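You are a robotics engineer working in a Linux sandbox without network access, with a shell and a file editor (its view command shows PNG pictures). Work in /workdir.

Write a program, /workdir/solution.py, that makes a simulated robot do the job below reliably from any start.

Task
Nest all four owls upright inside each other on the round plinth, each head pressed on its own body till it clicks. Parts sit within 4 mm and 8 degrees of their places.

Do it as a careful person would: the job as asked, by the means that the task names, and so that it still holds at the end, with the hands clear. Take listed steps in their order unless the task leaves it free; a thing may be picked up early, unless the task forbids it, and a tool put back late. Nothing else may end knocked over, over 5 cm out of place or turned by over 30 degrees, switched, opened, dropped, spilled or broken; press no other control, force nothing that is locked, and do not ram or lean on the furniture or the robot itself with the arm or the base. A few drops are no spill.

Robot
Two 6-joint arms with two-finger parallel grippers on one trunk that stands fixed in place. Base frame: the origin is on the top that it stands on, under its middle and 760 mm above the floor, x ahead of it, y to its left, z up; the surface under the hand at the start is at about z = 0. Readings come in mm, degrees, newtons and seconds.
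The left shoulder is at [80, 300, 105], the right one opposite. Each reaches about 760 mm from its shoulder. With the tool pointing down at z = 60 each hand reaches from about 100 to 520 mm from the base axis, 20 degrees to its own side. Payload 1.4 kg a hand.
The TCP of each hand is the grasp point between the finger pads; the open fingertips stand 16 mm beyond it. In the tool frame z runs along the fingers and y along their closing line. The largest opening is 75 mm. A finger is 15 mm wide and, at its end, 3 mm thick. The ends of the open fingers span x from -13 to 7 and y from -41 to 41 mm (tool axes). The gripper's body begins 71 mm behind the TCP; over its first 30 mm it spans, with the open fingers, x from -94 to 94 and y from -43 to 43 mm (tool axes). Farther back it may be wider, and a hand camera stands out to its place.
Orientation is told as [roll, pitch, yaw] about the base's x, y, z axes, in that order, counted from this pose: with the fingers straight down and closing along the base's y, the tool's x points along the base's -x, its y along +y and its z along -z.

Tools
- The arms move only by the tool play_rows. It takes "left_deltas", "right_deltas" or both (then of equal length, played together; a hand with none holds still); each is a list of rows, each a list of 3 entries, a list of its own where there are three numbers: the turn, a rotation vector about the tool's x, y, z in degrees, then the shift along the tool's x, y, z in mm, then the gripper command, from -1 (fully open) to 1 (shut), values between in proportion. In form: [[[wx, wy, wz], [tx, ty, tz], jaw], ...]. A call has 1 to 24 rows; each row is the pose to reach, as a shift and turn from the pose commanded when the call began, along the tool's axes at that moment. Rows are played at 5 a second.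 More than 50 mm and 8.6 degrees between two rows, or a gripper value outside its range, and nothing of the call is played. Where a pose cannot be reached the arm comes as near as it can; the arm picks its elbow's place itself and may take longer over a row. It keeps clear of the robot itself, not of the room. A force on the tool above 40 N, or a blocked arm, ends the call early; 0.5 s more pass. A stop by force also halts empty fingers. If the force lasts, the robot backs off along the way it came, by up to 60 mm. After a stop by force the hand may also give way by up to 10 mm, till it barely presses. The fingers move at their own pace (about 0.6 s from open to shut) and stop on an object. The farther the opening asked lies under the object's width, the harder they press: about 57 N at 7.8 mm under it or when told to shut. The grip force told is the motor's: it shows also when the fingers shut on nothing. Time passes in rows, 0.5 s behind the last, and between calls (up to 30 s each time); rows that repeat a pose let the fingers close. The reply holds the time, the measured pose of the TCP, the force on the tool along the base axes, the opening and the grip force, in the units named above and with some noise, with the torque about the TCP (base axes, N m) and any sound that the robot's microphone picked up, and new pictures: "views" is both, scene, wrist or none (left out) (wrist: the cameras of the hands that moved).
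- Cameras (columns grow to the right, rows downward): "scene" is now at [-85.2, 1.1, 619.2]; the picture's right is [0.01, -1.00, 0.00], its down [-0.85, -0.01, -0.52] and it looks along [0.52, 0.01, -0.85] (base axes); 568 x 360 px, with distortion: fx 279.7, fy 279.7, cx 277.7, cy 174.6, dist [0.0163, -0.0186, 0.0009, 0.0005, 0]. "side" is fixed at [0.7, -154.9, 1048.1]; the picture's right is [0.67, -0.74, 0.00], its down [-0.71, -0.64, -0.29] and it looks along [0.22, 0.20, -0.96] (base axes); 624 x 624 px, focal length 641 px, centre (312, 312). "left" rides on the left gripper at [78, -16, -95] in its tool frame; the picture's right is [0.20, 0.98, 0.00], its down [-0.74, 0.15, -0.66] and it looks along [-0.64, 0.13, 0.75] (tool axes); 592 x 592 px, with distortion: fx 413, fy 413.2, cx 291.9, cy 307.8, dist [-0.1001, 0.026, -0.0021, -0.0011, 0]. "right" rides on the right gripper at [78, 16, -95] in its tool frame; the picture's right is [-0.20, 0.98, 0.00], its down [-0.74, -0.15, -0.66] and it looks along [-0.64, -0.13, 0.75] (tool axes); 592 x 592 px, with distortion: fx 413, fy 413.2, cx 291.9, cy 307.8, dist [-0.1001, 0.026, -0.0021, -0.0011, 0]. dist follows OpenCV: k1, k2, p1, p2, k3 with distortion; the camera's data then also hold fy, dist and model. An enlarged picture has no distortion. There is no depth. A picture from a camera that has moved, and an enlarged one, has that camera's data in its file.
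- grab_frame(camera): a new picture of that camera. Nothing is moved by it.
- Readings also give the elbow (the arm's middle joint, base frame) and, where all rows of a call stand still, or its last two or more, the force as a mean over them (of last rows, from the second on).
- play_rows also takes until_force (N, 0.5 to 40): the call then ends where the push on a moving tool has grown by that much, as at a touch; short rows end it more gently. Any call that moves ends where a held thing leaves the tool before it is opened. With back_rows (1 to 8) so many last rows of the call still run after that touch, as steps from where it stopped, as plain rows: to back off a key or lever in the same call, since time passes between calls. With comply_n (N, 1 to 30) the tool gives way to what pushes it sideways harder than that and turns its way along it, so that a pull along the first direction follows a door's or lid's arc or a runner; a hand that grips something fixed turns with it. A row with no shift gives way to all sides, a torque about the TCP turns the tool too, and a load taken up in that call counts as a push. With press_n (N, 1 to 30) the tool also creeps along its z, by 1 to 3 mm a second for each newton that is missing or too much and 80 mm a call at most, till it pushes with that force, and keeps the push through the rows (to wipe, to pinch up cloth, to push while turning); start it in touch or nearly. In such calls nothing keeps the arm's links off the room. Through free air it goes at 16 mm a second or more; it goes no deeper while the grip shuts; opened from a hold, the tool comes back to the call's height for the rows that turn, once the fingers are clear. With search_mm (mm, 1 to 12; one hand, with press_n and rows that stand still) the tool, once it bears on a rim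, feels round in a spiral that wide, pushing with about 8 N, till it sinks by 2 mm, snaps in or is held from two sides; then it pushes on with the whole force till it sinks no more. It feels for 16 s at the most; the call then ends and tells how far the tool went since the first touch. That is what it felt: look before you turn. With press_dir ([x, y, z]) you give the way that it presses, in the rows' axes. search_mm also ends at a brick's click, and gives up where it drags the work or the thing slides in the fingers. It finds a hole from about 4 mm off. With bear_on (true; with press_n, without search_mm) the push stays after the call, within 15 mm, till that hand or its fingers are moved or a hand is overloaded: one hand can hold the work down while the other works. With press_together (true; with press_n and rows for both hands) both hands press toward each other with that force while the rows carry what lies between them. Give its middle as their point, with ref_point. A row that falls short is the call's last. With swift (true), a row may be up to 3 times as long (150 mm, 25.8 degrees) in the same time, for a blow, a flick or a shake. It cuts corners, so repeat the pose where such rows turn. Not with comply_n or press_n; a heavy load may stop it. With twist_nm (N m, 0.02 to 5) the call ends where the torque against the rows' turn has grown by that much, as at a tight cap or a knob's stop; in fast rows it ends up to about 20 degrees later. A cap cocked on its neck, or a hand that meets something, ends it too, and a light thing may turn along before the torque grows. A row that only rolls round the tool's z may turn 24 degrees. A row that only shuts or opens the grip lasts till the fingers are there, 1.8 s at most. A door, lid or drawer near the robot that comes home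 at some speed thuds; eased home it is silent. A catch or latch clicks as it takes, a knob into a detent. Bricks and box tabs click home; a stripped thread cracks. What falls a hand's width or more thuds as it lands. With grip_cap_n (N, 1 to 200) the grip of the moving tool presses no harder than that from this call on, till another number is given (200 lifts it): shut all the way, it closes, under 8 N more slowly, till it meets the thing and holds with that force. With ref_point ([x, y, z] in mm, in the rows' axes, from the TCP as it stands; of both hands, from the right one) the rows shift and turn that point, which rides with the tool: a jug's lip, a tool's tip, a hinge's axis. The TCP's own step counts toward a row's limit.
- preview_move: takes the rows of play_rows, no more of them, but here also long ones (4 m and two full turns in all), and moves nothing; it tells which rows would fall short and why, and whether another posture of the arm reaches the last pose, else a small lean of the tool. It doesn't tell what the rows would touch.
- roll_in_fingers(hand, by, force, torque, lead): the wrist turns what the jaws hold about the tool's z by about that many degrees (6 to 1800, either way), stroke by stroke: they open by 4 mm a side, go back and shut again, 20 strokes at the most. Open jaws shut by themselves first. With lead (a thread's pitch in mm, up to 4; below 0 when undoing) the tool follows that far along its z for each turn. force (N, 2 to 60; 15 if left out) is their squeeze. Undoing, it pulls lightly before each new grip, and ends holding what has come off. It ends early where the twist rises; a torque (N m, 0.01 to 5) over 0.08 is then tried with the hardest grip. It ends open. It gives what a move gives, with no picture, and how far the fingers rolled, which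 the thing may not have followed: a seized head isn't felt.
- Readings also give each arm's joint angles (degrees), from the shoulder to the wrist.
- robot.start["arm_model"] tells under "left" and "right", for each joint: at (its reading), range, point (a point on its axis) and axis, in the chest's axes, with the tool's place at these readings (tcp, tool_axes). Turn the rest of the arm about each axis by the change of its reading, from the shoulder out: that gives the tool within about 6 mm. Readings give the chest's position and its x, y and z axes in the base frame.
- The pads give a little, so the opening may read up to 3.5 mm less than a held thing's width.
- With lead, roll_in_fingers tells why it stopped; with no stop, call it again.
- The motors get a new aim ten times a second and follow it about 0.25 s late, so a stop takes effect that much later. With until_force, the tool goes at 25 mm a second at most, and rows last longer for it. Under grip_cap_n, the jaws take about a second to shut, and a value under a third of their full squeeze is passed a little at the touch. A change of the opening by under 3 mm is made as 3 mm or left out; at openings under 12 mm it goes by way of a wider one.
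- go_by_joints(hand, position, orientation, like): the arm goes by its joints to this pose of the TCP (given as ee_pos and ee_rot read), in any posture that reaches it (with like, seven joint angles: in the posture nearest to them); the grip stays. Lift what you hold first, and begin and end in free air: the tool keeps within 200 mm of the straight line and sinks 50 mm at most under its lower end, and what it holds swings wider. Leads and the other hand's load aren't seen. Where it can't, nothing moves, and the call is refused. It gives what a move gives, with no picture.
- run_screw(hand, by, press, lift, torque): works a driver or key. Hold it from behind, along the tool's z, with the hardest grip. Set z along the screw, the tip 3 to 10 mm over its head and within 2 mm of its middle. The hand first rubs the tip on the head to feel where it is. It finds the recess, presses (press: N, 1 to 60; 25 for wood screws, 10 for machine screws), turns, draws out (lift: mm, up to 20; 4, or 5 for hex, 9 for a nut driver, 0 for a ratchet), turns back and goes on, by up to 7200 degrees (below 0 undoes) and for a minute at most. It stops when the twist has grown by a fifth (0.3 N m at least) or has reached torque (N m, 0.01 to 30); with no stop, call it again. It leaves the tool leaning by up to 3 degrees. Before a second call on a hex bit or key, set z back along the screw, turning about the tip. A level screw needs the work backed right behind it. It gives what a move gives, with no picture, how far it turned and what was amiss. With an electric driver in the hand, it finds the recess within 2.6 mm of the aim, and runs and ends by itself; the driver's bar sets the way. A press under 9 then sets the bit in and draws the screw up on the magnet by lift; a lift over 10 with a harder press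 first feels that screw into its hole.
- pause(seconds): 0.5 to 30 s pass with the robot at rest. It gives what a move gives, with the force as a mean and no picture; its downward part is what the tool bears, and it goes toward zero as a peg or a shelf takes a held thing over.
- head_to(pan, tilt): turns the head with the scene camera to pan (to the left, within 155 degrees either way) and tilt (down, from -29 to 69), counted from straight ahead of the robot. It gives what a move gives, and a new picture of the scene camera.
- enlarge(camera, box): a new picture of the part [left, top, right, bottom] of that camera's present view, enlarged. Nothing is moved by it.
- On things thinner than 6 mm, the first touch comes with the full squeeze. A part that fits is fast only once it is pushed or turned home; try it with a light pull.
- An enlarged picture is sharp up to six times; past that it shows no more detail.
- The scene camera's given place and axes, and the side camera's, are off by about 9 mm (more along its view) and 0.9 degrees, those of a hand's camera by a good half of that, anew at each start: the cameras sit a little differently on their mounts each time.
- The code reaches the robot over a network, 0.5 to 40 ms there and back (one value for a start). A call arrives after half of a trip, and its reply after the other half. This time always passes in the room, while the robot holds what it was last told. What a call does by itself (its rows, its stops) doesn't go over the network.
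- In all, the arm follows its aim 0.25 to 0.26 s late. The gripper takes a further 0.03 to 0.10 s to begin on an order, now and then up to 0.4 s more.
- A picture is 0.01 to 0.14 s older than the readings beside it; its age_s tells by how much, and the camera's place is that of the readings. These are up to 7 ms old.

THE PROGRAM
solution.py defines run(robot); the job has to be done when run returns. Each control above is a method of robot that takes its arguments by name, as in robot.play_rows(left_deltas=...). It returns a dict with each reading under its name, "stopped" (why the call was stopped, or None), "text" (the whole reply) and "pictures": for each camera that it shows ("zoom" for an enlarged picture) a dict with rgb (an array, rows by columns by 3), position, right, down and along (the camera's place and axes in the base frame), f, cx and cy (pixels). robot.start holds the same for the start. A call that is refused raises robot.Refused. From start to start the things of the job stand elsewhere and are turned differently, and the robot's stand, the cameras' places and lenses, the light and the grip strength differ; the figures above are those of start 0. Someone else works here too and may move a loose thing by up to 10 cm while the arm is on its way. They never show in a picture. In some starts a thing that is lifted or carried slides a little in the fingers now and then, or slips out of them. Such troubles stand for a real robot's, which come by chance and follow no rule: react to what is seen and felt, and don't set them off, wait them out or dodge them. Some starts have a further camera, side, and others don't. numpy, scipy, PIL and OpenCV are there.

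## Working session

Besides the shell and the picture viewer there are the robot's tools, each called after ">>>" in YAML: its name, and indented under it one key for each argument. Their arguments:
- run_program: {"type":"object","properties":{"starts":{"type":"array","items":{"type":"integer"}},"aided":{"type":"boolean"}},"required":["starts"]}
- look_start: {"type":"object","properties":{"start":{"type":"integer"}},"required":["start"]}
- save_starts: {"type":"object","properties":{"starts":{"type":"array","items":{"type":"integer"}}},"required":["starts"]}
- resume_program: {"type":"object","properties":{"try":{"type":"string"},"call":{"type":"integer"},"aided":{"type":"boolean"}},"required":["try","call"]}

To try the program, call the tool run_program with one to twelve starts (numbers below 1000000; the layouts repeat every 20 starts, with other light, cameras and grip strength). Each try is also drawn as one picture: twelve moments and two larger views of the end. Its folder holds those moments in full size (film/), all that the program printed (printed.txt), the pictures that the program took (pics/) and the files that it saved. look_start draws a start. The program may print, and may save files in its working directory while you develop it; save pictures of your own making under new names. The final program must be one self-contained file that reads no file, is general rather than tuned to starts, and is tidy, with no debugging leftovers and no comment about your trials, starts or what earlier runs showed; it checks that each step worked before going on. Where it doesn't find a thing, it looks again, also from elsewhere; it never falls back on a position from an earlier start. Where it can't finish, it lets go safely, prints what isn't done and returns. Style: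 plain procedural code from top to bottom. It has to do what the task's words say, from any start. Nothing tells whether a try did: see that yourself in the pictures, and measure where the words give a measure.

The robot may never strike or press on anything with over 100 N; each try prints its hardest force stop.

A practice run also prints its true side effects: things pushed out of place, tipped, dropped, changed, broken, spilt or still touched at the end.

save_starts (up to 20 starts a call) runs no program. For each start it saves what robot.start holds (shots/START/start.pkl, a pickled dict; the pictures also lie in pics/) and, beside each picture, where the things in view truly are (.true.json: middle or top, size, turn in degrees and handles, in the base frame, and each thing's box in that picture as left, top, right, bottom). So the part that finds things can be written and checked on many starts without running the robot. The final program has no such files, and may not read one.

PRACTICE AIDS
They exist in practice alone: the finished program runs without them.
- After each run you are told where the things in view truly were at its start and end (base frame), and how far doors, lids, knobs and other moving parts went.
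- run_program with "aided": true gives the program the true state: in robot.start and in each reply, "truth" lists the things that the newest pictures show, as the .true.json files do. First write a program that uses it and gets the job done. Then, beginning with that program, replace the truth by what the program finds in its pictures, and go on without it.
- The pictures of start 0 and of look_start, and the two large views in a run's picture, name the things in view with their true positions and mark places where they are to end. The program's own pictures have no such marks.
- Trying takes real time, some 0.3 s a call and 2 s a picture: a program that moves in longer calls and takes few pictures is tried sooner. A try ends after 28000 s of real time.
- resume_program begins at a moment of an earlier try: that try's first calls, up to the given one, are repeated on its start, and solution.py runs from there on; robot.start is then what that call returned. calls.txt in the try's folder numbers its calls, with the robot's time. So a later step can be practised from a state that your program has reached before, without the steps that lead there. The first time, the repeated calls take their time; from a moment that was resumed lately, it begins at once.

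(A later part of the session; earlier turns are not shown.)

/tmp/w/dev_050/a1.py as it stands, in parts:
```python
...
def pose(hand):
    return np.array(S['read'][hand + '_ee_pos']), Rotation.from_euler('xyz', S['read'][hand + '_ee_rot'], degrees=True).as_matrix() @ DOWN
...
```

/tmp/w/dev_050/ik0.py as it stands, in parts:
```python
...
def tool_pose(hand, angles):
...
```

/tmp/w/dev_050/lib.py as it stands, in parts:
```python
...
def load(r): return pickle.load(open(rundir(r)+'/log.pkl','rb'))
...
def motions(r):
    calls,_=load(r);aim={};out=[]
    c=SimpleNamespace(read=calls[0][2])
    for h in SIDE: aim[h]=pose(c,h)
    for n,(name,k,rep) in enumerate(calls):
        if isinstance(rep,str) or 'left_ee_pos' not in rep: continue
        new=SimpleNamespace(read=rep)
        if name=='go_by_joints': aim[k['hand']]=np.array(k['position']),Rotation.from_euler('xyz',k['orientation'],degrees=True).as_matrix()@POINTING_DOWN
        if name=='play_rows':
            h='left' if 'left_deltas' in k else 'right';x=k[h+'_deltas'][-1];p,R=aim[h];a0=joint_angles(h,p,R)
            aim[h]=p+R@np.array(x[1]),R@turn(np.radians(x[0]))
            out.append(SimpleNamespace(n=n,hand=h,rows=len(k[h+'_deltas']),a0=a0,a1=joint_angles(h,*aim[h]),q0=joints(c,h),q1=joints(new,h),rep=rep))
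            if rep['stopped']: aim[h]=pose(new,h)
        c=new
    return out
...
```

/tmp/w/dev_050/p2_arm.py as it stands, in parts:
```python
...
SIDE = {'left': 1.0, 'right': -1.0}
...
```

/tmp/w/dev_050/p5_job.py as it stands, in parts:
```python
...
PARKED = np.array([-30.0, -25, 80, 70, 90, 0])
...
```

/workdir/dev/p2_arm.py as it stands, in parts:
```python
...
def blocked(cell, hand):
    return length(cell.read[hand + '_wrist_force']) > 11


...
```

```bash
cd /workdir/dev; cat > /tmp/w/s2.py <<'E'
exec(open('/workdir/dev/lib.py').read().replace("if rep['stopped']: aim[h]=pose(new,h)","if rep['stopped']: aim={g:pose(new,g) for g in SIDE}"))
for m in motions('050_start2128'):
    if 515<=m.n<=570: print(m.n,m.hand,m.rows,'aim-now',m.a1-m.q1,'dq',m.q1-m.q0,'F',m.rep[m.hand+'_wrist_force'], (m.rep['stopped'] or '')[:30])
print(tool_pose('left',PARKED))
E
python /tmp/w/s2.py; grep -h "TROUBLE\|grip \|TEXT" ../runs/050_start2192/trace.txt ../runs/050_start2022/trace.txt | cut -c1-170
```

```text
517 right 24 aim-now [ 0.15  1.03 -1.01  0.3  -0.22 -0.11] dq [ 95.06  56.51 -26.61  -1.67  -1.7   -0.77] F [1.1, 0.7, 0.5] 
518 right 2 aim-now [ 0.18  1.89 -2.25  0.62 -0.19 -0.12] dq [ 7.92  4.03 -1.29 -0.33 -0.18 -0.1 ] F [0.0, -4.5, -1.0] 
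522 right 5 aim-now [ 0.37  0.72  0.11 -0.2   0.63  0.37] dq [  1.65   5.43   5.06 -15.94   1.79   0.45] F [1.6, 1.7, 0.5] 
524 right 2 aim-now [ 0.31  0.1  -0.8   0.4   0.4   0.3 ] dq [ 0.4  -0.09  4.79 -3.6   0.25  0.43] F [0.9, 1.9, 0.9] 
525 right 1 aim-now [ 0.15  0.53 -1.63  0.77  0.66  0.15] dq [-0.07  0.06 -0.36  0.09  0.66 -0.06] F [0.5, -1.8, 0.6] 
526 right 3 aim-now [ 0.1   0.1   1.37 -0.96 -0.24  0.02] dq [ 0.28  0.08  3.18 -3.85 -0.02  0.34] F [0.5, 0.4, 1.1] 
527 right 1 aim-now [-0.07  0.48 -0.12  0.11  0.06 -0.23] dq [-0.3   0.11  2.48 -1.99 -0.04 -0.27] F [-2.0, -4.0, -0.4] 
528 right 1 aim-now [-0.14  0.33  0.03  0.09  0.32 -0.39] dq [-0.11  0.54 -1.64  1.1   0.05 -0.1 ] F [-0.3, -3.5, -1.0] 
530 right 1 aim-now [0.01 0.64 0.11 0.36 0.39 0.09] dq [0.3  0.17 0.14 0.19 0.5  0.18] F [-0.7, -0.5, 0.3] 
531 right 1 aim-now [ 0.2   0.67 -0.25 -0.2   0.27  0.22] dq [0.16 0.04 0.52 0.34 1.18 0.14] F [-1.6, -4.3, -0.3] 
532 right 1 aim-now [ 0.23 -0.1   0.18 -0.38  0.6   0.42] dq [ 0.21 -0.01 -0.07 -0.82  0.2   0.01] F [-0.4, 1.0, 0.3] 
533 right 1 aim-now [ 0.02 -0.25  0.24 -0.14  0.37  0.21] dq [ 0.42 -0.03  0.04 -0.    0.95  0.29] F [-0.2, 0.5, 0.9] 
534 right 1 aim-now [ 0.16 -0.37  0.18 -0.1   0.22  0.23] dq [0.21 0.04 0.11 0.06 1.6  0.18] F [0.5, 2.0, 0.6] 
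535 right 1 aim-now [ 0.27 -0.41  0.26 -0.48  0.47  0.21] dq [ 0.15  0.04 -0.   -0.01  0.41  0.22] F [-0.1, 0.8, 0.2] 
536 right 1 aim-now [ 0.11 -0.43  0.36 -0.46  0.17  0.2 ] dq [ 0.35  0.05 -0.07 -0.14  0.92  0.23] F [0.8, 0.8, 0.3] 
537 right 1 aim-now [ 0.21 -0.3   0.22 -0.14  0.49  0.42] dq [ 0.19 -0.09  0.1   0.    0.9  -0.  ] F [1.0, 4.0, 1.2] 
538 right 1 aim-now [ 0.32 -0.4   0.29 -0.11  0.69  0.3 ] dq [ 0.12  0.06 -0.04  0.11  0.5   0.2 ] F [0.7, 0.3, -0.6] 
539 right 1 aim-now [ 0.33 -0.42  0.21 -0.15  0.49  0.41] dq [ 0.16  0.04  0.07 -0.39  0.73  0.05] F [-0.4, 0.0, 1.0] 
540 right 1 aim-now [ 0.31 -0.29  0.21  0.28  0.33  0.13] dq [ 0.02 -0.13  0.   -0.43  0.16  0.28] F [0.6, 1.8, 0.8] 
541 right 8 aim-now [-0.01  0.34 -0.06 -0.16  0.11  0.14] dq [  1.06   0.48 -29.52  25.44  -0.37   0.86] F [1.7, 2.6, 2.0] 
544 right 1 aim-now [ 0.01  0.37 -0.13 -0.13  0.07  0.07] dq [-0.02 -0.02  0.07 -0.03  0.04  0.07] F [-0.1, 0.5, 0.0] 
547 right 12 aim-now [-0.4  -0.44  0.12  0.02 -0.36 -0.42] dq [-25.95 -57.03  72.56  -9.69  -9.46 -10.64] F [1.4, 2.0, 1.6] 
549 right 2 aim-now [-0.18 -0.52  0.03 -0.07  0.06 -0.28] dq [ -0.66 -11.77  15.05 -18.07   0.89  -1.02] F [0.5, 0.8, 0.2] 
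551 right 4 aim-now [ 0.34  0.3  -0.22  0.56  0.58  0.44] dq [-0.11  5.    0.38  0.49  0.82 -0.22] F [-0.2, -0.9, -0.3] 
552 right 1 aim-now [ 0.36 -0.75  0.14 -0.44  0.33  0.38] dq [ 0.06 -0.17 -0.12 -0.22  0.05  0.11] F [0.7, 1.2, 0.7] 
553 right 1 aim-now [ 0.26 -0.33  0.1  -0.11  0.32  0.28] dq [ 0.17 -0.18  0.07 -0.21  0.24  0.17] F [0.8, -0.6, 0.1] 
554 right 1 aim-now [ 0.39 -0.34  0.15 -0.29  0.74  0.42] dq [0. 0. 0. 0. 0. 0.] F [1.1, -0.1, 0.6] 
555 right 1 aim-now [ 0.5  -0.35  0.16 -0.39  0.84  0.45] dq [-0.07  0.01  0.02 -0.03  0.02  0.03] F [0.2, 0.3, 0.1] 
556 right 1 aim-now [ 0.36 -0.31  0.15 -0.43  0.54  0.13] dq [ 0.12 -0.04  0.03 -0.1   0.33  0.35] F [0.8, -0.1, -0.7] 
557 right 1 aim-now [ 0.04 -0.2   0.13 -0.39  0.15  0.03] dq [ 0.39 -0.13  0.04 -0.19  0.79  0.34] F [1.0, -0.1, 0.2] 
558 right 1 aim-now [ 0.38 -0.29  0.15 -0.46  0.62  0.32] dq [-0.08  0.01  0.01  0.04  0.32  0.  ] F [0.1, -0.2, -1.3] 
559 right 1 aim-now [-0.   -0.35  0.2  -0.28  0.02  0.04] dq [ 0.44  0.03 -0.03 -0.32 -0.19  0.4 ] F [0.1, -1.6, -1.0] 
560 right 2 aim-now [0.33 0.21 0.17 0.12 0.52 0.35] dq [-0.03  0.28  0.02  1.18  0.93 -0.03] F [0.5, -1.0, 0.1] 
562 right 1 aim-now [ 0.18 -0.22  0.14 -0.64  0.03  0.29] dq [ 0.23  0.1   0.04 -0.45 -1.18  0.17] F [0.7, -1.2, -0.9] 
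563 right 1 aim-now [ 0.22 -0.24  0.15 -0.79  0.37  0.07] dq [ 0.15 -0.05  0.01  0.01  0.55  0.36] F [0.8, 1.2, -0.5] 
564 right 1 aim-now [ 0.2  -0.34  0.18 -0.64  0.24  0.18] dq [ 0.18  0.04 -0.01 -0.29  0.57  0.16] F [0.6, 0.2, 0.8] 
565 right 1 aim-now [ 0.37 -0.34  0.2  -0.78  0.67  0.39] dq [ 0.    0.   -0.02  0.02  0.    0.  ] F [1.4, 0.1, -0.1] 
566 right 1 aim-now [-0.1  -0.35  0.2  -0.54  0.08  0.09] dq [ 0.54  0.   -0.02 -0.33  0.71  0.38] F [1.3, -0.1, -0.9] 
567 right 1 aim-now [ 0.1  -0.01  0.04 -0.34  0.53  0.29] dq [ 0.15 -0.33  0.14 -0.18  0.59  0.06] F [0.7, 0.2, 0.5] 
568 right 1 aim-now [ 0.12 -0.03  0.1  -0.44  0.53  0.16] dq [ 0.22  0.88  0.02 -0.18  0.23  0.28] F [-0.4, -0.7, -0.1] 
569 right 1 aim-now [-0.04 -0.2   0.13  0.08  0.22  0.07] dq [ 0.39 -0.02  0.01  0.06  0.84  0.31] F [0.7, -0.4, 0.2] 
570 right 1 aim-now [ 0.17 -0.27  0.16  0.23  0.34  0.27] dq [ 0.12 -0.01 -0.01  0.06  0.67  0.08] F [1.2, -0.5, 0.0] 
(array([273.29, 423.14, 360.04]), array([[-0.5 , -0.5 ,  0.71],
       [-0.29,  0.87,  0.41],
       [-0.82, -0.  , -0.57]]))
17 grip right cost -1.4 + 0.1 lean 12 q [-39.0 -15.0 133.0 50.0 91.0 6.0] [44.0 -6.0 124.0 50.0 90.0 -1.0]  [238.4 -130.2 37.5] [0.00 0.00 1.00]
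65 grip right cost -0.0 + 0.1 lean 12 q [3.0 -34.0 145.0 59.0 96.0 33.0] [44.0 -4.0 118.0 54.0 90.0 -1.0]  [244.5 -121.1 59.7] [0.00 0.00 1.00]
141 grip right cost -0.9 + 0.0 lean 18 q [3.0 -16.0 138.0 41.0 91.0 3.0] [44.0 -10.0 124.0 49.0 90.0 -1.0]  [244.4 -121.2 63.2] [-0.00 -0.00 1.00]
197 grip left cost 0.8 + 29.0 lean -76 q [74.0 53.0 49.0 63.0 86.0 -17.0] [51.0 36.0 79.0 51.0 88.0 -9.0] stopover [340.4 -40.6 12.5] [-0.50 0.87 -0.00]
243 grip right cost 7.7 + 7.1 lean 57 q [62.0 50.0 69.0 81.0 119.0 -55.0] [50.0 -46.0 159.0 11.0 106.0 11.0]  [259.7 -130.0 65.7] [0.00 -0.00 1.00]
249 grip right cost 4.9 + 14.5 lean 64 q [61.0 49.0 72.0 78.0 114.0 -53.0] [55.0 22.0 114.0 -7.0 98.0 7.0] stopover [358.2 98.2 22.6] [0.16 0.16 0.98]
299 grip left cost -0.3 + 0.0 lean 18 q [34.0 14.0 107.0 41.0 90.0 4.0] [67.0 38.0 63.0 61.0 92.0 7.0]  [244.0 -132.3 64.2] [0.00 -0.00 1.00]
352 grip left cost -0.2 + 0.0 lean 18 q [72.0 -9.0 134.0 37.0 93.0 -4.0] [66.0 35.0 68.0 59.0 92.0 6.0]  [245.9 -120.9 71.2] [0.00 -0.00 1.00]
419 TEXT ['heard: snap']
436 grip right cost 0.0 + 0.0 lean 18 q [62.0 3.0 122.0 38.0 83.0 -11.0] [44.0 -10.0 122.0 50.0 90.0 -1.0]  [244.5 -120.2 78.0] [-0.00 -0.00 1.00]
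498 TEXT ['heard: snap']
516 grip left cost -0.3 + 0.0 lean 18 q [25.0 -19.0 139.0 49.0 81.0 12.0] [66.0 35.0 66.0 61.0 92.0 6.0]  [244.2 -119.6 87.0] [0.00 -0.00 1.00]
529 TEXT ['stopped in row 7 (left hand): the held thing left the tool; the commanded pose is now the measured one']
529 TROUBLE the left arm stopped: stopped in row 7 (left hand): the held thing left the tool; the commanded pose is now the measured one
542 grip right cost 0.7 + 0.3 lean 26 q [71.0 55.0 43.0 69.0 83.0 -1.0] [41.0 -20.0 129.0 44.0 88.0 -4.0]  [249.3 -134.3 87.0] [-0.00 0.00 1.00]
569 TROUBLE the fingers do not get round the large head
583 grip left cost 1.1 + 0.0 lean 18 q [28.0 -23.0 141.0 52.0 89.0 43.0] [67.0 35.0 65.0 62.0 92.0 7.0]  [239.7 -123.2 87.0] [0.00 -0.00 1.00]
665 TEXT ['heard: snap']
19 grip right cost -1.2 + 0.0 lean 18 q [-20.0 -12.0 132.0 42.0 88.0 -4.0] [49.0 -2.0 122.0 43.0 91.0 3.0]  [250.6 -84.9 37.5] [-0.00 -0.00 1.00]
81 grip right cost 0.0 + 0.1 lean 12 q [-3.0 -25.0 141.0 56.0 80.0 -47.0] [48.0 0.0 114.0 54.0 91.0 3.0]  [247.0 -94.4 59.7] [0.00 0.00 1.00]
96 TEXT ['stopped in row 7 (right hand): the held thing left the tool; the commanded pose is now the measured one']
96 TROUBLE the right arm stopped: stopped in row 7 (right hand): the held thing left the tool; the commanded pose is now the measured one
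102 TEXT ["right hand out of reach, approached as far as the arm can: row 5 (row 5: the arm can't take that pose from this posture; short by 15.0 mm and 5.0 degrees)"]
113 grip right cost 1.6 + 0.0 lean 18 q [5.0 -31.0 144.0 55.0 103.0 48.0] [49.0 -3.0 117.0 48.0 91.0 4.0]  [249.3 -82.7 60.2] [-0.00 -0.00 1.00]
175 grip right cost -0.8 + 0.0 lean 18 q [11.0 -5.0 129.0 38.0 88.0 -4.0] [48.0 -6.0 120.0 48.0 91.0 3.0]  [246.5 -95.0 63.2] [-0.00 -0.00 1.00]
226 grip right cost -0.8 + 0.1 lean 12 q [-28.0 -21.0 140.0 55.0 94.0 32.0] [48.0 -0.0 114.0 54.0 91.0 3.0]  [245.7 -95.2 63.7] [0.00 0.00 1.00]
286 grip left cost -0.1 + 0.0 lean 18 q [56.0 -22.0 143.0 43.0 96.0 26.0] [65.0 30.0 77.0 56.0 92.0 5.0]  [246.1 -96.0 71.2] [0.00 -0.00 1.00]
393 TEXT ['heard: snap']
410 grip left cost -0.0 + 0.0 lean 18 q [62.0 8.0 116.0 40.0 88.0 3.0] [65.0 29.0 76.0 57.0 92.0 5.0]  [244.7 -95.4 78.0] [0.00 -0.00 1.00]
468 TEXT ['heard: snap']
487 grip left cost 0.5 + 8.5 lean -18 q [-3.0 -13.0 144.0 63.0 72.0 24.0] [28.0 28.0 98.0 72.0 86.0 12.0] stopover [280.0 160.0 27.0] [0.00 0.00 1.00]
498 grip left cost 1.1 + 8.0 lean -4 q [10.0 -27.0 148.0 58.0 79.0 25.0] [49.0 32.0 87.0 66.0 90.0 4.0] stopover [280.0 40.0 27.0] [0.00 -0.00 1.00]
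540 grip left cost -0.1 + 0.0 lean 18 q [51.0 13.0 109.0 41.0 90.0 6.0] [65.0 29.0 75.0 58.0 92.0 5.0]  [245.7 -93.6 87.0] [0.00 -0.00 1.00]
614 TEXT ['heard: snap']
```

```bash
cd /workdir/dev; cat > /tmp/w/s3.py <<'E'
exec(open('/workdir/dev/lib.py').read())
for r in sorted(glob.glob('/workdir/runs/050_*')):
    r=r.split('/')[-1]
    calls,_=load(r)
    ms=motions(r); parks=[(n,c[1]['hand']) for n,c in enumerate(calls) if c[0]=='go_by_joints']
    stops=[m.n for m in ms if m.rep['stopped']]
    out=[]
    for h in SIDE:
        cuts=[0]+[n for n,g in parks if g==h]+[9999]
        for a,b in zip(cuts,cuts[1:]):
            s=[m for m in ms if m.hand==h and a<m.n<b and not m.rep['stopped']]
            if len(s)<10: continue
            e=np.array([m.a1-m.q1 for m in s])
            mid=(np.nanpercentile(e,90,axis=0)+np.nanpercentile(e,10,axis=0))/2
            out.append((a,h[0],'%.2f %.2f %.2f'%(mid[0],mid[4],mid[5])))
    print(r,stops,' | '.join('%d%s %s'%o for o in sorted(out)))
E
python /tmp/w/s3.py
```

```text
050_start1427 [] 5l 0.00 -0.11 0.02 | 10r 0.07 0.05 0.03 | 73r -0.06 0.09 -0.10 | 170r -0.09 -0.09 -0.16 | 250r -0.06 -0.11 -0.13 | 313r 0.01 0.06 -0.11 | 366l -0.21 -0.09 -0.14 | 389r 0.13 0.05 0.04 | 453l 0.01 0.13 0.03 | 476r 0.02 0.04 -0.16
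050_start1536 [] 5l -0.06 -0.01 -0.00 | 10r 0.02 0.08 0.05 | 55r 0.01 -0.11 -0.06 | 102l -0.01 0.07 0.02 | 194l 0.07 0.01 0.07 | 308l -0.01 -0.18 -0.07 | 351l 0.04 0.01 0.05 | 404l 0.00 0.03 0.06 | 469l -0.06 0.02 -0.02 | 541l 0.00 0.04 0.03
050_start2001 [] 5l 0.02 0.02 0.02 | 10r 0.05 -0.04 0.00 | 56r -0.01 -0.11 -0.02 | 131r 0.10 0.05 0.01 | 183r -0.05 -0.08 -0.16 | 304l -0.08 -0.01 -0.04 | 386l -0.05 0.01 -0.03
050_start2022 [96] 5l 0.05 0.44 -0.28 | 11r -0.05 -0.04 -0.05 | 73r -7.22 0.26 9.66 | 105r 0.01 -0.11 -0.12 | 168r 0.06 -0.01 -0.04 | 219r 0.01 0.08 -0.08 | 279r -0.11 -0.04 -0.00 | 380l -0.04 -0.02 -0.12 | 403r 0.02 0.04 0.07 | 455l 0.07 0.17 0.07 | 478r 0.04 0.21 0.07 | 533l -0.00 0.00 -0.12
050_start2043 [] 5l 0.01 -0.06 -0.04 | 10r 0.01 0.02 0.06 | 67r -0.04 -0.16 -0.18 | 116r -0.03 -0.10 0.05 | 173r 0.00 0.15 -0.02 | 215r -0.04 0.08 -0.10 | 261r -0.06 -0.00 -0.02 | 310r 0.05 -0.17 -0.06 | 362l 0.06 -0.04 0.09 | 386r 0.07 -0.14 -0.01 | 442l 0.09 0.10 0.15 | 467r 0.11 -0.01 0.05
050_start2064 [] 5l 0.02 0.11 0.16 | 11r -0.15 0.03 -0.15 | 75r 0.02 0.03 0.02 | 132r -0.12 -0.02 -0.09 | 179r 0.31 0.22 0.32 | 237r -0.21 0.07 -0.02 | 288l 0.02 0.06 0.01 | 314r -0.03 0.05 0.04 | 424r 0.01 -0.41 -0.04
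050_start2085 [] 5l 0.02 -0.04 0.04 | 10r -0.01 0.05 -0.10 | 62r 0.02 0.01 -0.12 | 115r -0.01 -0.02 0.05 | 169r 0.02 0.06 -0.04 | 217r 0.11 0.11 0.09 | 269l -0.01 -0.05 -0.06 | 294r -0.03 0.03 0.03 | 360l 0.07 -0.14 -0.01 | 392r -0.08 0.04 -0.03
050_start2106 [] 5l 0.02 -0.04 0.06 | 10r 0.08 0.08 0.04 | 56r 0.13 -0.03 0.07 | 109r 0.04 0.15 0.01 | 187r -0.03 -0.13 -0.05 | 243r 0.13 0.10 0.03 | 299l 0.07 0.12 0.01 | 325r 0.06 -0.04 -0.01 | 389l 0.10 0.05 0.11 | 416r 0.06 -0.12 -0.01
050_start2128 [500] 5l -0.08 -0.02 -0.16 | 11r 0.07 -0.09 0.05 | 75r 0.09 -0.09 0.10 | 143r -0.04 0.03 -0.02 | 204r -0.10 -0.15 -0.17 | 258r 0.03 0.06 -0.02 | 312r 0.10 0.08 0.02 | 369l -0.03 0.07 -0.05 | 393r 0.17 -0.01 0.04 | 454l -0.07 0.16 0.03 | 478r -0.36 0.62 -0.29 | 507l 0.04 0.02 0.02 | 720r 0.16 -0.11 0.01
050_start2149 [] 5l 0.03 -0.15 0.01 | 10r -0.11 -0.08 -0.14 | 67r -0.02 0.05 -0.07 | 120r 0.06 -0.05 -0.01 | 173r -0.05 -0.09 -0.09 | 217r 0.03 0.03 0.03 | 284r -0.11 0.07 -0.03 | 339l -0.02 -0.18 -0.06 | 363r -0.06 -0.11 -0.05 | 391r 0.06 -0.02 0.03 | 442l 0.01 0.01 -0.11 | 465r 0.12 -0.19 0.04
050_start2170 [] 5l -0.10 -0.12 -0.12 | 11r 0.08 0.04 -0.00 | 60r 0.04 -0.09 0.10 | 112r -0.03 0.07 0.10 | 146r -0.04 0.08 0.12 | 193r -0.07 -0.12 -0.11 | 298l -0.06 0.01 -0.10 | 304r 0.05 0.03 0.04 | 359r -0.09 -0.09 -0.07 | 429l 0.08 -0.01 -0.06 | 453r -0.04 0.07 -0.05 | 525r -0.10 0.03 -0.03
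050_start2192 [529] 5l -0.10 -0.00 -0.07 | 10r -0.04 -0.07 -0.10 | 57r -0.04 -0.06 -0.06 | 133r 0.01 -0.05 -0.03 | 190r -0.03 -0.12 0.06 | 236l 0.07 0.09 0.01 | 339l -0.06 0.10 -0.14 | 345r 0.14 -0.07 0.05 | 429r 0.02 0.02 0.05 | 508r -0.62 0.65 -0.25 | 534l -0.04 0.09 -0.01 | 575r 0.13 -0.00 0.09
```

```bash
cd /workdir/dev; cat > /tmp/w/s4.py <<'E'
exec(open('/workdir/dev/lib.py').read())
calls,_=load('050_start2022')
for m in motions('050_start2022'):
    if 94<=m.n<=106: print(m.n,m.hand,m.rows,'a0',m.a0,'a1',m.a1,'q',m.q1)
for n in range(96,107): print(n,calls[n][0],calls[n][2]['text'][:200].replace('\n',' | '))
E
python /tmp/w/s4.py; cat p4_plan.py
```

```text
94 right 1 a0 [ -0.12 -19.97 138.41  57.02  80.92 -44.52] a1 [ -0.23 -20.1  138.32  56.85  80.91 -44.59] q [ -0.17 -20.17 138.32  57.11  80.98 -44.56]
95 right 1 a0 [ -0.23 -20.1  138.32  56.85  80.91 -44.59] a1 [ -0.23 -20.1  138.32  56.85  80.91 -44.59] q [ -0.22 -20.08 138.29  57.15  80.9  -44.73]
96 right 7 a0 [ -0.23 -20.1  138.32  56.85  80.91 -44.59] a1 [ -0.77 -21.14 118.58  78.    80.85 -45.28] q [ -0.22 -21.05 118.96  77.78  80.97 -44.66]
97 right 1 a0 [ -0.22 -21.05 118.96  77.78  80.97 -44.66] a1 [ -0.22 -21.05 118.96  77.78  80.97 -44.66] q [ -0.22 -21.05 118.96  77.78  80.97 -44.66]
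98 right 1 a0 [ -0.22 -21.05 118.96  77.78  80.97 -44.66] a1 [ -0.22 -21.05 118.96  77.78  80.97 -44.66] q [ -0.21 -21.02 118.95  77.78  80.97 -44.76]
100 right 8 a0 [ -0.22 -21.05 118.96  77.78  80.97 -44.66] a1 [179.78 -27.71 124.3  149.83  99.03 135.34] q [ -0.1 -82.8 119.5  77.2  81.2 -44.6]
102 right 9 a0 [179.78 -27.71 124.3  149.83  99.03 135.34] a1 [-30. -25.  80.  70.  90.  -0.] q [ -7.9 -54.9 100.2  74.5  92.  -19.5]
104 right 5 a0 [-30. -25.  80.  70.  90.  -0.] a1 [-48.    10.66  38.52  86.49  90.19  19.59] q [-29.82 -25.08  79.94  70.24  89.31  -0.07]
96 play_rows clock: 90.0 | left_ee_pos: [272.7, 424.0, 358.9] | left_ee_rot: [0.2, -54.4, 30.3] | left_wrist_force: [0.2, -0.5, -0.3] | left_wrist_torque: [-0.01, 0.0, 0.01] | left_opening: 74.9 | left_grasp_force: 0.1 | left_j
97 play_rows clock: 90.7 | left_ee_pos: [272.7, 424.0, 358.9] | left_ee_rot: [0.2, -54.4, 30.3] | left_wrist_force: [-0.6, -0.4, 0.1] | left_mean force: [0.16, 0.29, -0.18] | left_wrist_torque: [0.02, 0.0, 0.01] | left_openin
98 play_rows clock: 91.6 | left_ee_pos: [272.7, 424.0, 358.9] | left_ee_rot: [0.2, -54.4, 30.3] | left_wrist_force: [-0.4, -0.5, -0.6] | left_mean force: [-0.14, 0.28, -0.18] | left_wrist_torque: [-0.03, 0.02, 0.0] | left_ope
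99 preview_move every row is in reach
100 play_rows clock: 93.8 | left_ee_pos: [272.8, 424.0, 358.9] | left_ee_rot: [0.2, -54.4, 30.3] | left_wrist_force: [-1.4, 1.0, -0.2] | left_wrist_torque: [0.0, 0.0, 0.03] | left_opening: 74.9 | left_grasp_force: 0.1 | left_joi
101 preview_move every row is in reach
102 play_rows clock: 95.3 | left_ee_pos: [272.8, 424.0, 358.9] | left_ee_rot: [0.2, -54.4, 30.3] | left_wrist_force: [-0.1, -0.2, 0.5] | left_wrist_torque: [0.0, -0.01, 0.0] | left_opening: 74.9 | left_grasp_force: 0.0 | left_jo
103 preview_move every row is in reach
104 play_rows clock: 96.9 | left_ee_pos: [272.8, 424.0, 358.9] | left_ee_rot: [0.2, -54.4, 30.3] | left_wrist_force: [0.7, 0.2, -0.1] | left_wrist_torque: [-0.03, 0.02, 0.01] | left_opening: 74.9 | left_grasp_force: 0.1 | left_j
105 go_by_joints clock: 97.6 | left_ee_pos: [272.7, 424.0, 358.9] | left_ee_rot: [0.2, -54.4, 30.3] | left_wrist_force: [-0.5, 1.2, -0.1] | left_wrist_torque: [-0.01, 0.0, -0.03] | left_opening: 74.9 | left_grasp_force: 0.0 | left_
106 head_to clock: 98.7 | left_ee_pos: [272.7, 424.0, 358.9] | left_ee_rot: [0.2, -54.4, 30.3] | left_wrist_force: [0.1, 0.4, -0.1] | left_wrist_torque: [-0.01, 0.06, 0.01] | left_opening: 74.9 | left_grasp_force: 0.1 | left_j
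# ---------------------------------------------------------------- choosing grips

PINCH = np.array([1.0, 0.0, 12.0])          # where the fingers hold a part, in the tool's axes
FINGERTIP = np.array([5.0, 0.0, 16.0])      # where the shut fingers press
PALM = np.array([[x, y, -60] for x in np.linspace(-104, 15, 8) for y in np.linspace(-48, 48, 7)]
                + [[x, y, -63] for x in (-70, -44, -15, 15) for y in (-76, 76)]
                + [[x, y, z] for x, z in ((-100, -100), (30, -125), (66, -100), (89, -84), (106, -106), (88, -130))
                   for y in np.linspace(-40, 40, 5)])
LEANS = [sign * lean for lean in (4, 12, 18, 26, 34, 44, 52, 57, 64, 76, 90, 104, 116, 123, 130, 138, 150, 162, 174)
         for sign in (1, -1)]
HEADINGS = heading_of(ROUND[::4])
WIDE, TIGHT = 22, 10                        # by how much the fingers open beyond a part's width


def outward(hand, point):
    return unit((point - ARM_BASE * mirror_of(hand)) * [1, 1, 0])


def held_as(part, lean, level):
    """The part in the tool's axes, pinched at a level; held upright, the tool leans forward by lean."""
    axis = -np.array([np.sin(np.radians(lean)), 0, np.cos(np.radians(lean))])
    return posed(part, PINCH - [0, 0, 3 * (60 < abs(lean) < 120)] - axis * (level - part.height / 2), axis)


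def nests_from(part, lean):
    return 0 < lean <= part.steepest


def hold_for(part, lean):
    """A hold for nesting is high up on the part, any other in the middle of its straight wall."""
    middle = part.grip - 4 if part.kind == 'head' else part.height / 2 + (2 if part.kind == 'body' else 1)
    return held_as(part, lean, part.grip if nests_from(part, lean) else middle)


def pinch_of(held):
    return held.centre + held.axis * dot(PINCH - held.centre, held.axis)


def tool_for(thing, held, closing):
    """The poses of the tool that have the held part where the thing is, with the fingers closing along closing."""
    def frame(axis, hint):
        first, second = np.broadcast_arrays(axis, unit(square_to(hint, axis)))
        return np.stack([first, second, np.cross(first, second)], -1)
    axes = frame(thing.axis, closing) @ frame(held.axis, np.array([0, 1.0, 0])).T
    position = thing.centre - axes @ held.centre
    return position, np.broadcast_to(axes, position.shape + (3,))


def at_foot(part, foot, axis):
    return posed(part, foot + axis * part.height / 2, axis)


def finger_points(width):
    return np.array([[x, side * (width / 2 + out), z] for side in (-1, 1)
                     for z, back, thick in ((16, -5, 3), (2, -17, 5), (-12, -29, 7), (-30, -42, 12), (-50, -45, 20))
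                     for x in np.linspace(back, 7, 3) for out in (0, thick)])


def open_width(part, gap):
    return min(75, 2 * part.radius + gap)


def raised(hand, angles, height):
    """The angles with the shoulder alone turned back till the tool is higher by height."""
    angles = angles.copy()
    for _ in range(4):
        angles[1] += height / 4 / min(jacobian(hand, angles, PINCH)[2, 1], -2)
    return angles


def above(hand, tool, height):
    """Angles for the tool lifted along its fingers' faces, or as near to that as the arm can come."""
    way = unit(square_to(UP, tool[1][:, 1]))
    for straight in np.linspace(height, 0, 5):
        lifted = tool[0] + way * min(straight, 45) + UP * max(straight - 45, 0), tool[1]
        angles = joint_angles(hand, *lifted)
        if leeway(angles) > 3 and own_room(hand, lifted) > 12 or straight == 0 and leeway(angles) > 0:
            return raised(hand, angles, height - straight)
    raise Trouble('a pose is out of reach')


def top_of(cell):
    """The height of what stands on the plinth."""
    return max(part.seat + part.height for part in [PLINTH] + cell.in_nest)


def hover(cell, hand, tool):
    """Angles from which the hand's camera sees all of a thing that the tool is to take.

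    A tool that leans far forward has to stand back for that, or else more upright.
    """
    height, lean = max(85, top_of(cell) + 10), max(-tool[1][2, 0], 0)
    back = min(height * lean, 70) * unit(square_to(tool[1][:, 0], UP))
    upright = turn_of(swing(tool[1][:, 2], -UP)) * (lean > 0.5)
    options = [(tool[0] + far * back, turn(share * upright) @ tool[1]) for far, share in ((1, 0), (0.5, 0.3), (0, 0.6))]
    return above(hand, next((option for option in options if strain(hand, option) < 8), tool), height)


def own_room(hand, tool):
    """Roughly how far a hand and its camera stay from their own upper arm, the trunk and the parked other arm."""
    angles = np.radians(joint_angles(hand, *tool))[..., None, :]
    out, shares = heading_of(angles[..., 0]), np.linspace(0, 1, 12)[:, None]
    rising = out * np.sin(angles[..., 1:2]) + UP * np.cos(angles[..., 1:2])
    upper_arm = ARM_BASE + 20 * out + shares * UPPER_ARM * rising
    rest = np.vstack([ARM_BASE - shares * 100 * UP, shares * 300 * UP, [70, 300, 20] + shares * 100 * UP,
                      [77, 310, 105] + shares * [-97, -56, 239]])
    rooms = []
    for middle, radius in (([75, 17, -118], 69), ([-30, 0, -70], 98)):
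        point = ((tool[0] + tool[1] @ (middle * mirror_of(hand))) * mirror_of(hand))[..., None, :]
        rooms += [length(robot - point).min(-1) - radius for robot in (upper_arm, rest)]
    return np.nan_to_num(np.min(rooms, axis=0), nan=-999)


def distance_to(points, thing):
    """From the nearest of the points to the cylinder round a part, or to the plinth's slope."""
    part, along = thing.part, (points - thing.centre) @ thing.axis
    radius = np.interp(along + part.height / 2, *part.profile.T[::-1]) if part is PLINTH else part.radius
    aside = length(square_to(points - thing.centre, thing.axis)) - radius
    beyond = np.abs(along) - part.height / 2
    return (np.hypot(np.maximum(aside, 0), np.maximum(beyond, 0)) + np.minimum(np.maximum(aside, beyond), 0)).min(-1)


def shortfall(room, least, ample, pace):
    """A cost that begins where room gets less than ample, and is infinite under the least."""
    return np.where(room < least, np.inf, (np.maximum(ample - room, 0) / pace) ** 2)


def strain(hand, tool):
    """How near postures are to the joints' limits and to the robot itself."""
    return shortfall(leeway(joint_angles(hand, *tool)), 3, 18, 5) + shortfall(own_room(hand, tool), -8, 28, 10)


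def wrist_points(hand, position, axes):
    """Points under the wrist's motor, which stands out ahead of the arm."""
    angles = np.radians(joint_angles(hand, position, axes))[:, None]
    out, pitch = heading_of(angles[..., 0]) * mirror_of(hand), angles[..., 1:4].sum(-1, keepdims=True) - np.pi
    ahead, aside = np.array([[far, wide] for far in (0, 50, 100) for wide in (-35, 35)]).T[..., None]
    middle = (position + axes @ [-44, 0, -166] - 35 * UP)[:, None]
    return middle + ahead * (out * np.cos(pitch) - UP * np.sin(pitch)) + aside * np.cross(UP, out)


def effort(cell, hand, tools, width, obstacles, floor):
    """How awkward poses are: strained, twisted, or close to other things. Infinite for those that can't be had."""
    cost = strain(hand, tools)
    can = cost < np.inf
    position, axes = tools[0][can], tools[1][can]
    angles = joint_angles(hand, position, axes)
    fingers, palm = (position[:, None] + shape @ axes.transpose(0, 2, 1) for shape in (finger_points(width), PALM))
    room = np.full(len(position), 99.0)
    for thing in obstacles:
        near = length(position - thing.centre) < 210
        room[near] = np.min([room[near], distance_to(fingers[near], thing), distance_to(palm[near], thing) - 4], axis=0)
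    over_ground = (palm[..., 2] - 8 * (ground_behind(cell, palm * [1, 1, 0]) != BARE)).min(-1)
    points = np.concatenate([fingers, palm, wrist_points(hand, position, axes)], 1)
    kinds = np.minimum(ground_behind(cell, points), ground_behind(cell, points * [1, 1, 0]))
    in_clutter = np.select([kinds == CLUTTER, kinds == NEAR_CLUTTER], [1, 0.4])
    cost[can] += ((angles[:, 5] / 50) ** 2 + ((angles[:, 4] - 90) / 25) ** 2 + shortfall(room, -2, 14, 4)
                  + shortfall(over_ground, 2, 12, 4) + shortfall(fingers[..., 2].min(-1), floor, floor, 1)
                  + np.minimum(0.7 * dot(in_clutter, np.clip((130 - points[..., 2]) / 80, 0, 1)), 25))
    return cost


def taking_effort(cell, hand, thing, held, closing, floor, gap=WIDE):
    obstacles = cell.obstacles + [cell.plinth] + nest_solids(cell)
    return effort(cell, hand, tool_for(thing, held, closing), open_width(held.part, gap), obstacles, floor)


def grip_effort(cell, hand, thing, held, closings, gap):
    """The effort to take the thing as it lies, the more so in a way that has failed before."""
    cost = taking_effort(cell, hand, thing, held, closings, min(surface_of(thing)[:, 2].min(), 8) + (gap == WIDE), gap)
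    axes = tool_for(thing, held, closings)[1]
    for other, failed in cell.tried:
        cost += (other == hand) * (1 + 5 * (np.sum(axes * failed, (1, 2)) > 1 + 2 * np.cos(np.radians(18))))
    return cost - SIDE[hand] * thing.centre[1] / 300


def release_level(held):
    """How high the foot is when the part is let go: on its seat, or as deep as the fingers can follow it."""
    part = held.part
    if part in OUTERMOST:
        return part.seat + 0.5
    fingers = ((finger_points(2 * part.radius) - point_of(held, 0)) @ held.axis).min()
    return max(part.seat + (3 if part.kind == 'head' else 0), LARGE_BODY.seat + LARGE_BODY.height + 2.5 - fingers)


def nesting_pose(cell, held, closing):
    return tool_for(at_foot(held.part, point_of(cell.plinth, release_level(held)), UP), held, closing)


def nesting_effort(cell, hand, held):
    """The effort to put the held part into the nest, for each of the headings that the fingers may close along."""
    position, axes = nesting_pose(cell, held, HEADINGS)
    backed = position + 25 * unit(square_to(axes[..., 0], UP)), axes
    return (effort(cell, hand, (position, axes), 2 * held.part.radius + 8, cell.obstacles, 1)
            + np.minimum(strain(hand, backed), 20) / 2)


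def free_places(cell, thing):
    """A few bare spots of the table between the thing and the plinth, with the drawback of each."""
    spots = np.array([[x, y, 0.0] for x in range(140, 421, 20) for y in range(-400, 401, 20)])
    spots = spots[np.all([length((spots - ARM_BASE * mirror_of(hand))[:, :2]) > 180 for hand in SIDE], axis=0)]
    around = ground_behind(cell, spots[:, None, None] + np.array([8, 25, 45, 90, 140])[:, None, None] * HEADINGS)
    others = cell.obstacles + [cell.plinth]
    room = np.min([length((spots - other.centre)[:, :2]) - other.part.radius for other in others], axis=0)
    dark = np.mean(around[:, :3] != BARE, (1, 2))
    way = length(spots - thing.centre) + length(spots - cell.plinth.centre)
    drawbacks = (4 * dark + 40 * dark * (1 - dark) + 20 * np.mean(around == CLUTTER, (1, 2))
                 + shortfall(room, 45, 85, 14) + way / 120)
    chosen = []
    for k in np.argsort(drawbacks):
        if len(chosen) < 8 and all(length(spots[k] - spots[other]) > 55 for other in chosen):
            chosen.append(k)
    return spots[chosen], drawbacks[chosen] - drawbacks.min()


def stopovers(cell, hand, part, lean, places):
    """A hold at each place, with the part upright (0), upside down (1) or lying (2), at each heading.

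    Returns the efforts to take it up so and to put it down so, and the tool's poses for the latter.
    Where the hand can't lean far enough the part comes down tilted, and settles by itself.
    """
    held, found = hold_for(part, lean), []
    level = dot(pinch_of(held) - point_of(held, 0), held.axis)
    for axis, closing, height, pinch, square in (
            (UP, HEADINGS, part.height / 2, level, 0),
            (-UP, HEADINGS, part.height / 2, part.height - level, 180 * np.sign(lean)),
            (HEADINGS, np.sign(lean) * np.cross(UP, HEADINGS), part.radius, part.radius, 90 * np.sign(lean))):
        rest = posed(part, places[:, None] + height * UP, axis)
        possible = square + np.clip(lean - square, -28.5 - 0.45 * pinch, 43.5 + 0.36 * pinch)
        tilted = abs(lean - possible)
        put = held_as(part, possible, level)
        taking = putting = np.full((len(places), len(HEADINGS)), np.inf)
        if tilted < (27 if square == 0 and part.kind != 'baby' else 14):
            taking = putting = taking_effort(cell, hand, rest, put, closing, -1)
            if tilted > 0:
                taking = taking_effort(cell, hand, rest, held, closing, 0)
        found.append((taking, putting + (tilted / 8) ** 2 + (16 if square else 8), *tool_for(rest, put, closing)))
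    return [np.stack(column) for column in zip(*found)]


def holds_of(cell, thing, direct, gap):
    """Each hold, with the effort to take the thing so and the effort of each way to go on from there to the nest.

    The first ways lead straight into the nest, the others over one or more stopovers.
    """
    part, holds = thing.part, []
    for hand in SIDE:
        for lean in (lean for lean in LEANS if nests_from(part, lean) or not direct):
            held = hold_for(part, lean)
            end_on = 4 * (part.kind != 'body' and -70 < lean < -20)
            taking = grip_effort(cell, hand, thing, held, spokes_of(thing.axis)[::4], gap) + end_on
            onward = nesting_effort(cell, hand, held) + (((lean - 18) / 16) ** 2 if nests_from(part, lean) else np.inf)
            holds.append(SimpleNamespace(hand=hand, lean=lean, held=held, end_on=end_on, taking=taking, onward=onward,
                                         gap=gap, ends=nesting_pose(cell, held, HEADINGS)))
    if direct:
        return holds
    places, drawbacks = free_places(cell, thing)
    taking, putting, positions, axes = (np.stack(column) for column in
                                        zip(*(stopovers(cell, hold.hand, part, hold.lean, places) for hold in holds)))
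    to_nest = np.array([hold.onward.min() for hold in holds])
    for _ in range(3):
        from_rest = (taking + (to_nest + [hold.end_on for hold in holds])[:, None, None, None]).min(0)
        from_rest[:2] = from_rest[:2].min(-1, keepdims=True)
        ways = (putting + from_rest + drawbacks[:, None]).reshape(len(holds), -1)
        to_nest = np.minimum(to_nest, ways.min(1))
    for k, hold in enumerate(holds):
        hold.onward = np.append(hold.onward, ways[k])
        hold.ends = (np.vstack([hold.ends[0], positions[k].reshape(-1, 3)]),
                     np.vstack([hold.ends[1], axes[k].reshape(-1, 3, 3)]))
    return holds


def can_come_down(cell, hand, tool, margin):
    """Whether the arm can come down to a pose, and to within margin of it on all sides."""
    beside = joint_angles(hand, tool[0] + margin * np.vstack([HEADINGS[::6], -0.5 * UP]), tool[1])
    return (leeway(beside).min() > 1
            and can_pass(cell, hand, [np.array([beside[0, 0], 0, 80, 75, 90, beside[0, 5]]), hover(cell, hand, tool),
                                      above(hand, tool, 40), *beside]))


def first_possible(cell, thing, holds, limit, margin):
    """The least awkward grip under a limit that the arm can truly take and put down."""
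    known = set()
    for _ in range(60):
        hold = min(holds, key=lambda hold: hold.taking.min() + hold.onward.min())
        way, end = np.argmin(hold.taking), np.argmin(hold.onward)
        if not hold.taking[way] + hold.onward[end] < limit:
            break
        closing, putting = spokes_of(thing.axis)[4 * way], (hold.ends[0][end], hold.ends[1][end])
        tool = tool_for(thing, hold.held, closing)
        if (id(hold), way) not in known and not can_come_down(cell, hold.hand, tool, margin):
            hold.taking[way] = np.inf
            continue
        known.add((id(hold), way))
        if can_come_down(cell, hold.hand, putting, margin):
            trace('grip', hold.hand, 'cost %.1f + %.1f' % (hold.taking[way], hold.onward[end]), 'lean', hold.lean, 'q', joint_angles(hold.hand, *tool_for(thing, hold.held, closing)).round(), joint_angles(hold.hand, *putting).round(), 'stopover' * int(end >= len(HEADINGS)), moved(hold.held, *putting).centre, moved(hold.held, *putting).axis)  #D
            return SimpleNamespace(hand=hold.hand, held=hold.held, closing=closing, effort=hold.taking[way],
                                   gap=hold.gap, margin=margin, stopover=putting if end >= len(HEADINGS) else None)
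        hold.onward[end] = np.inf
    return None


def choose_grip(cell, thing):
    """A grip that goes straight into the nest if that is easy or the thing holds others, else the best of any kind."""
    filled = thing.part in cell.in_nest + [LARGE_OWL]
    for direct, limit, margin, gap in ((True, 12, 7, WIDE), (False, np.inf, 7, WIDE), (False, np.inf, 2, WIDE),
                                       (False, np.inf, 2, TIGHT)):
        grip = first_possible(cell, thing, holds_of(cell, thing, direct or filled, gap), limit, margin)
        if grip:
            return grip
    raise Trouble('no grip reaches the ' + thing.part.name)
```

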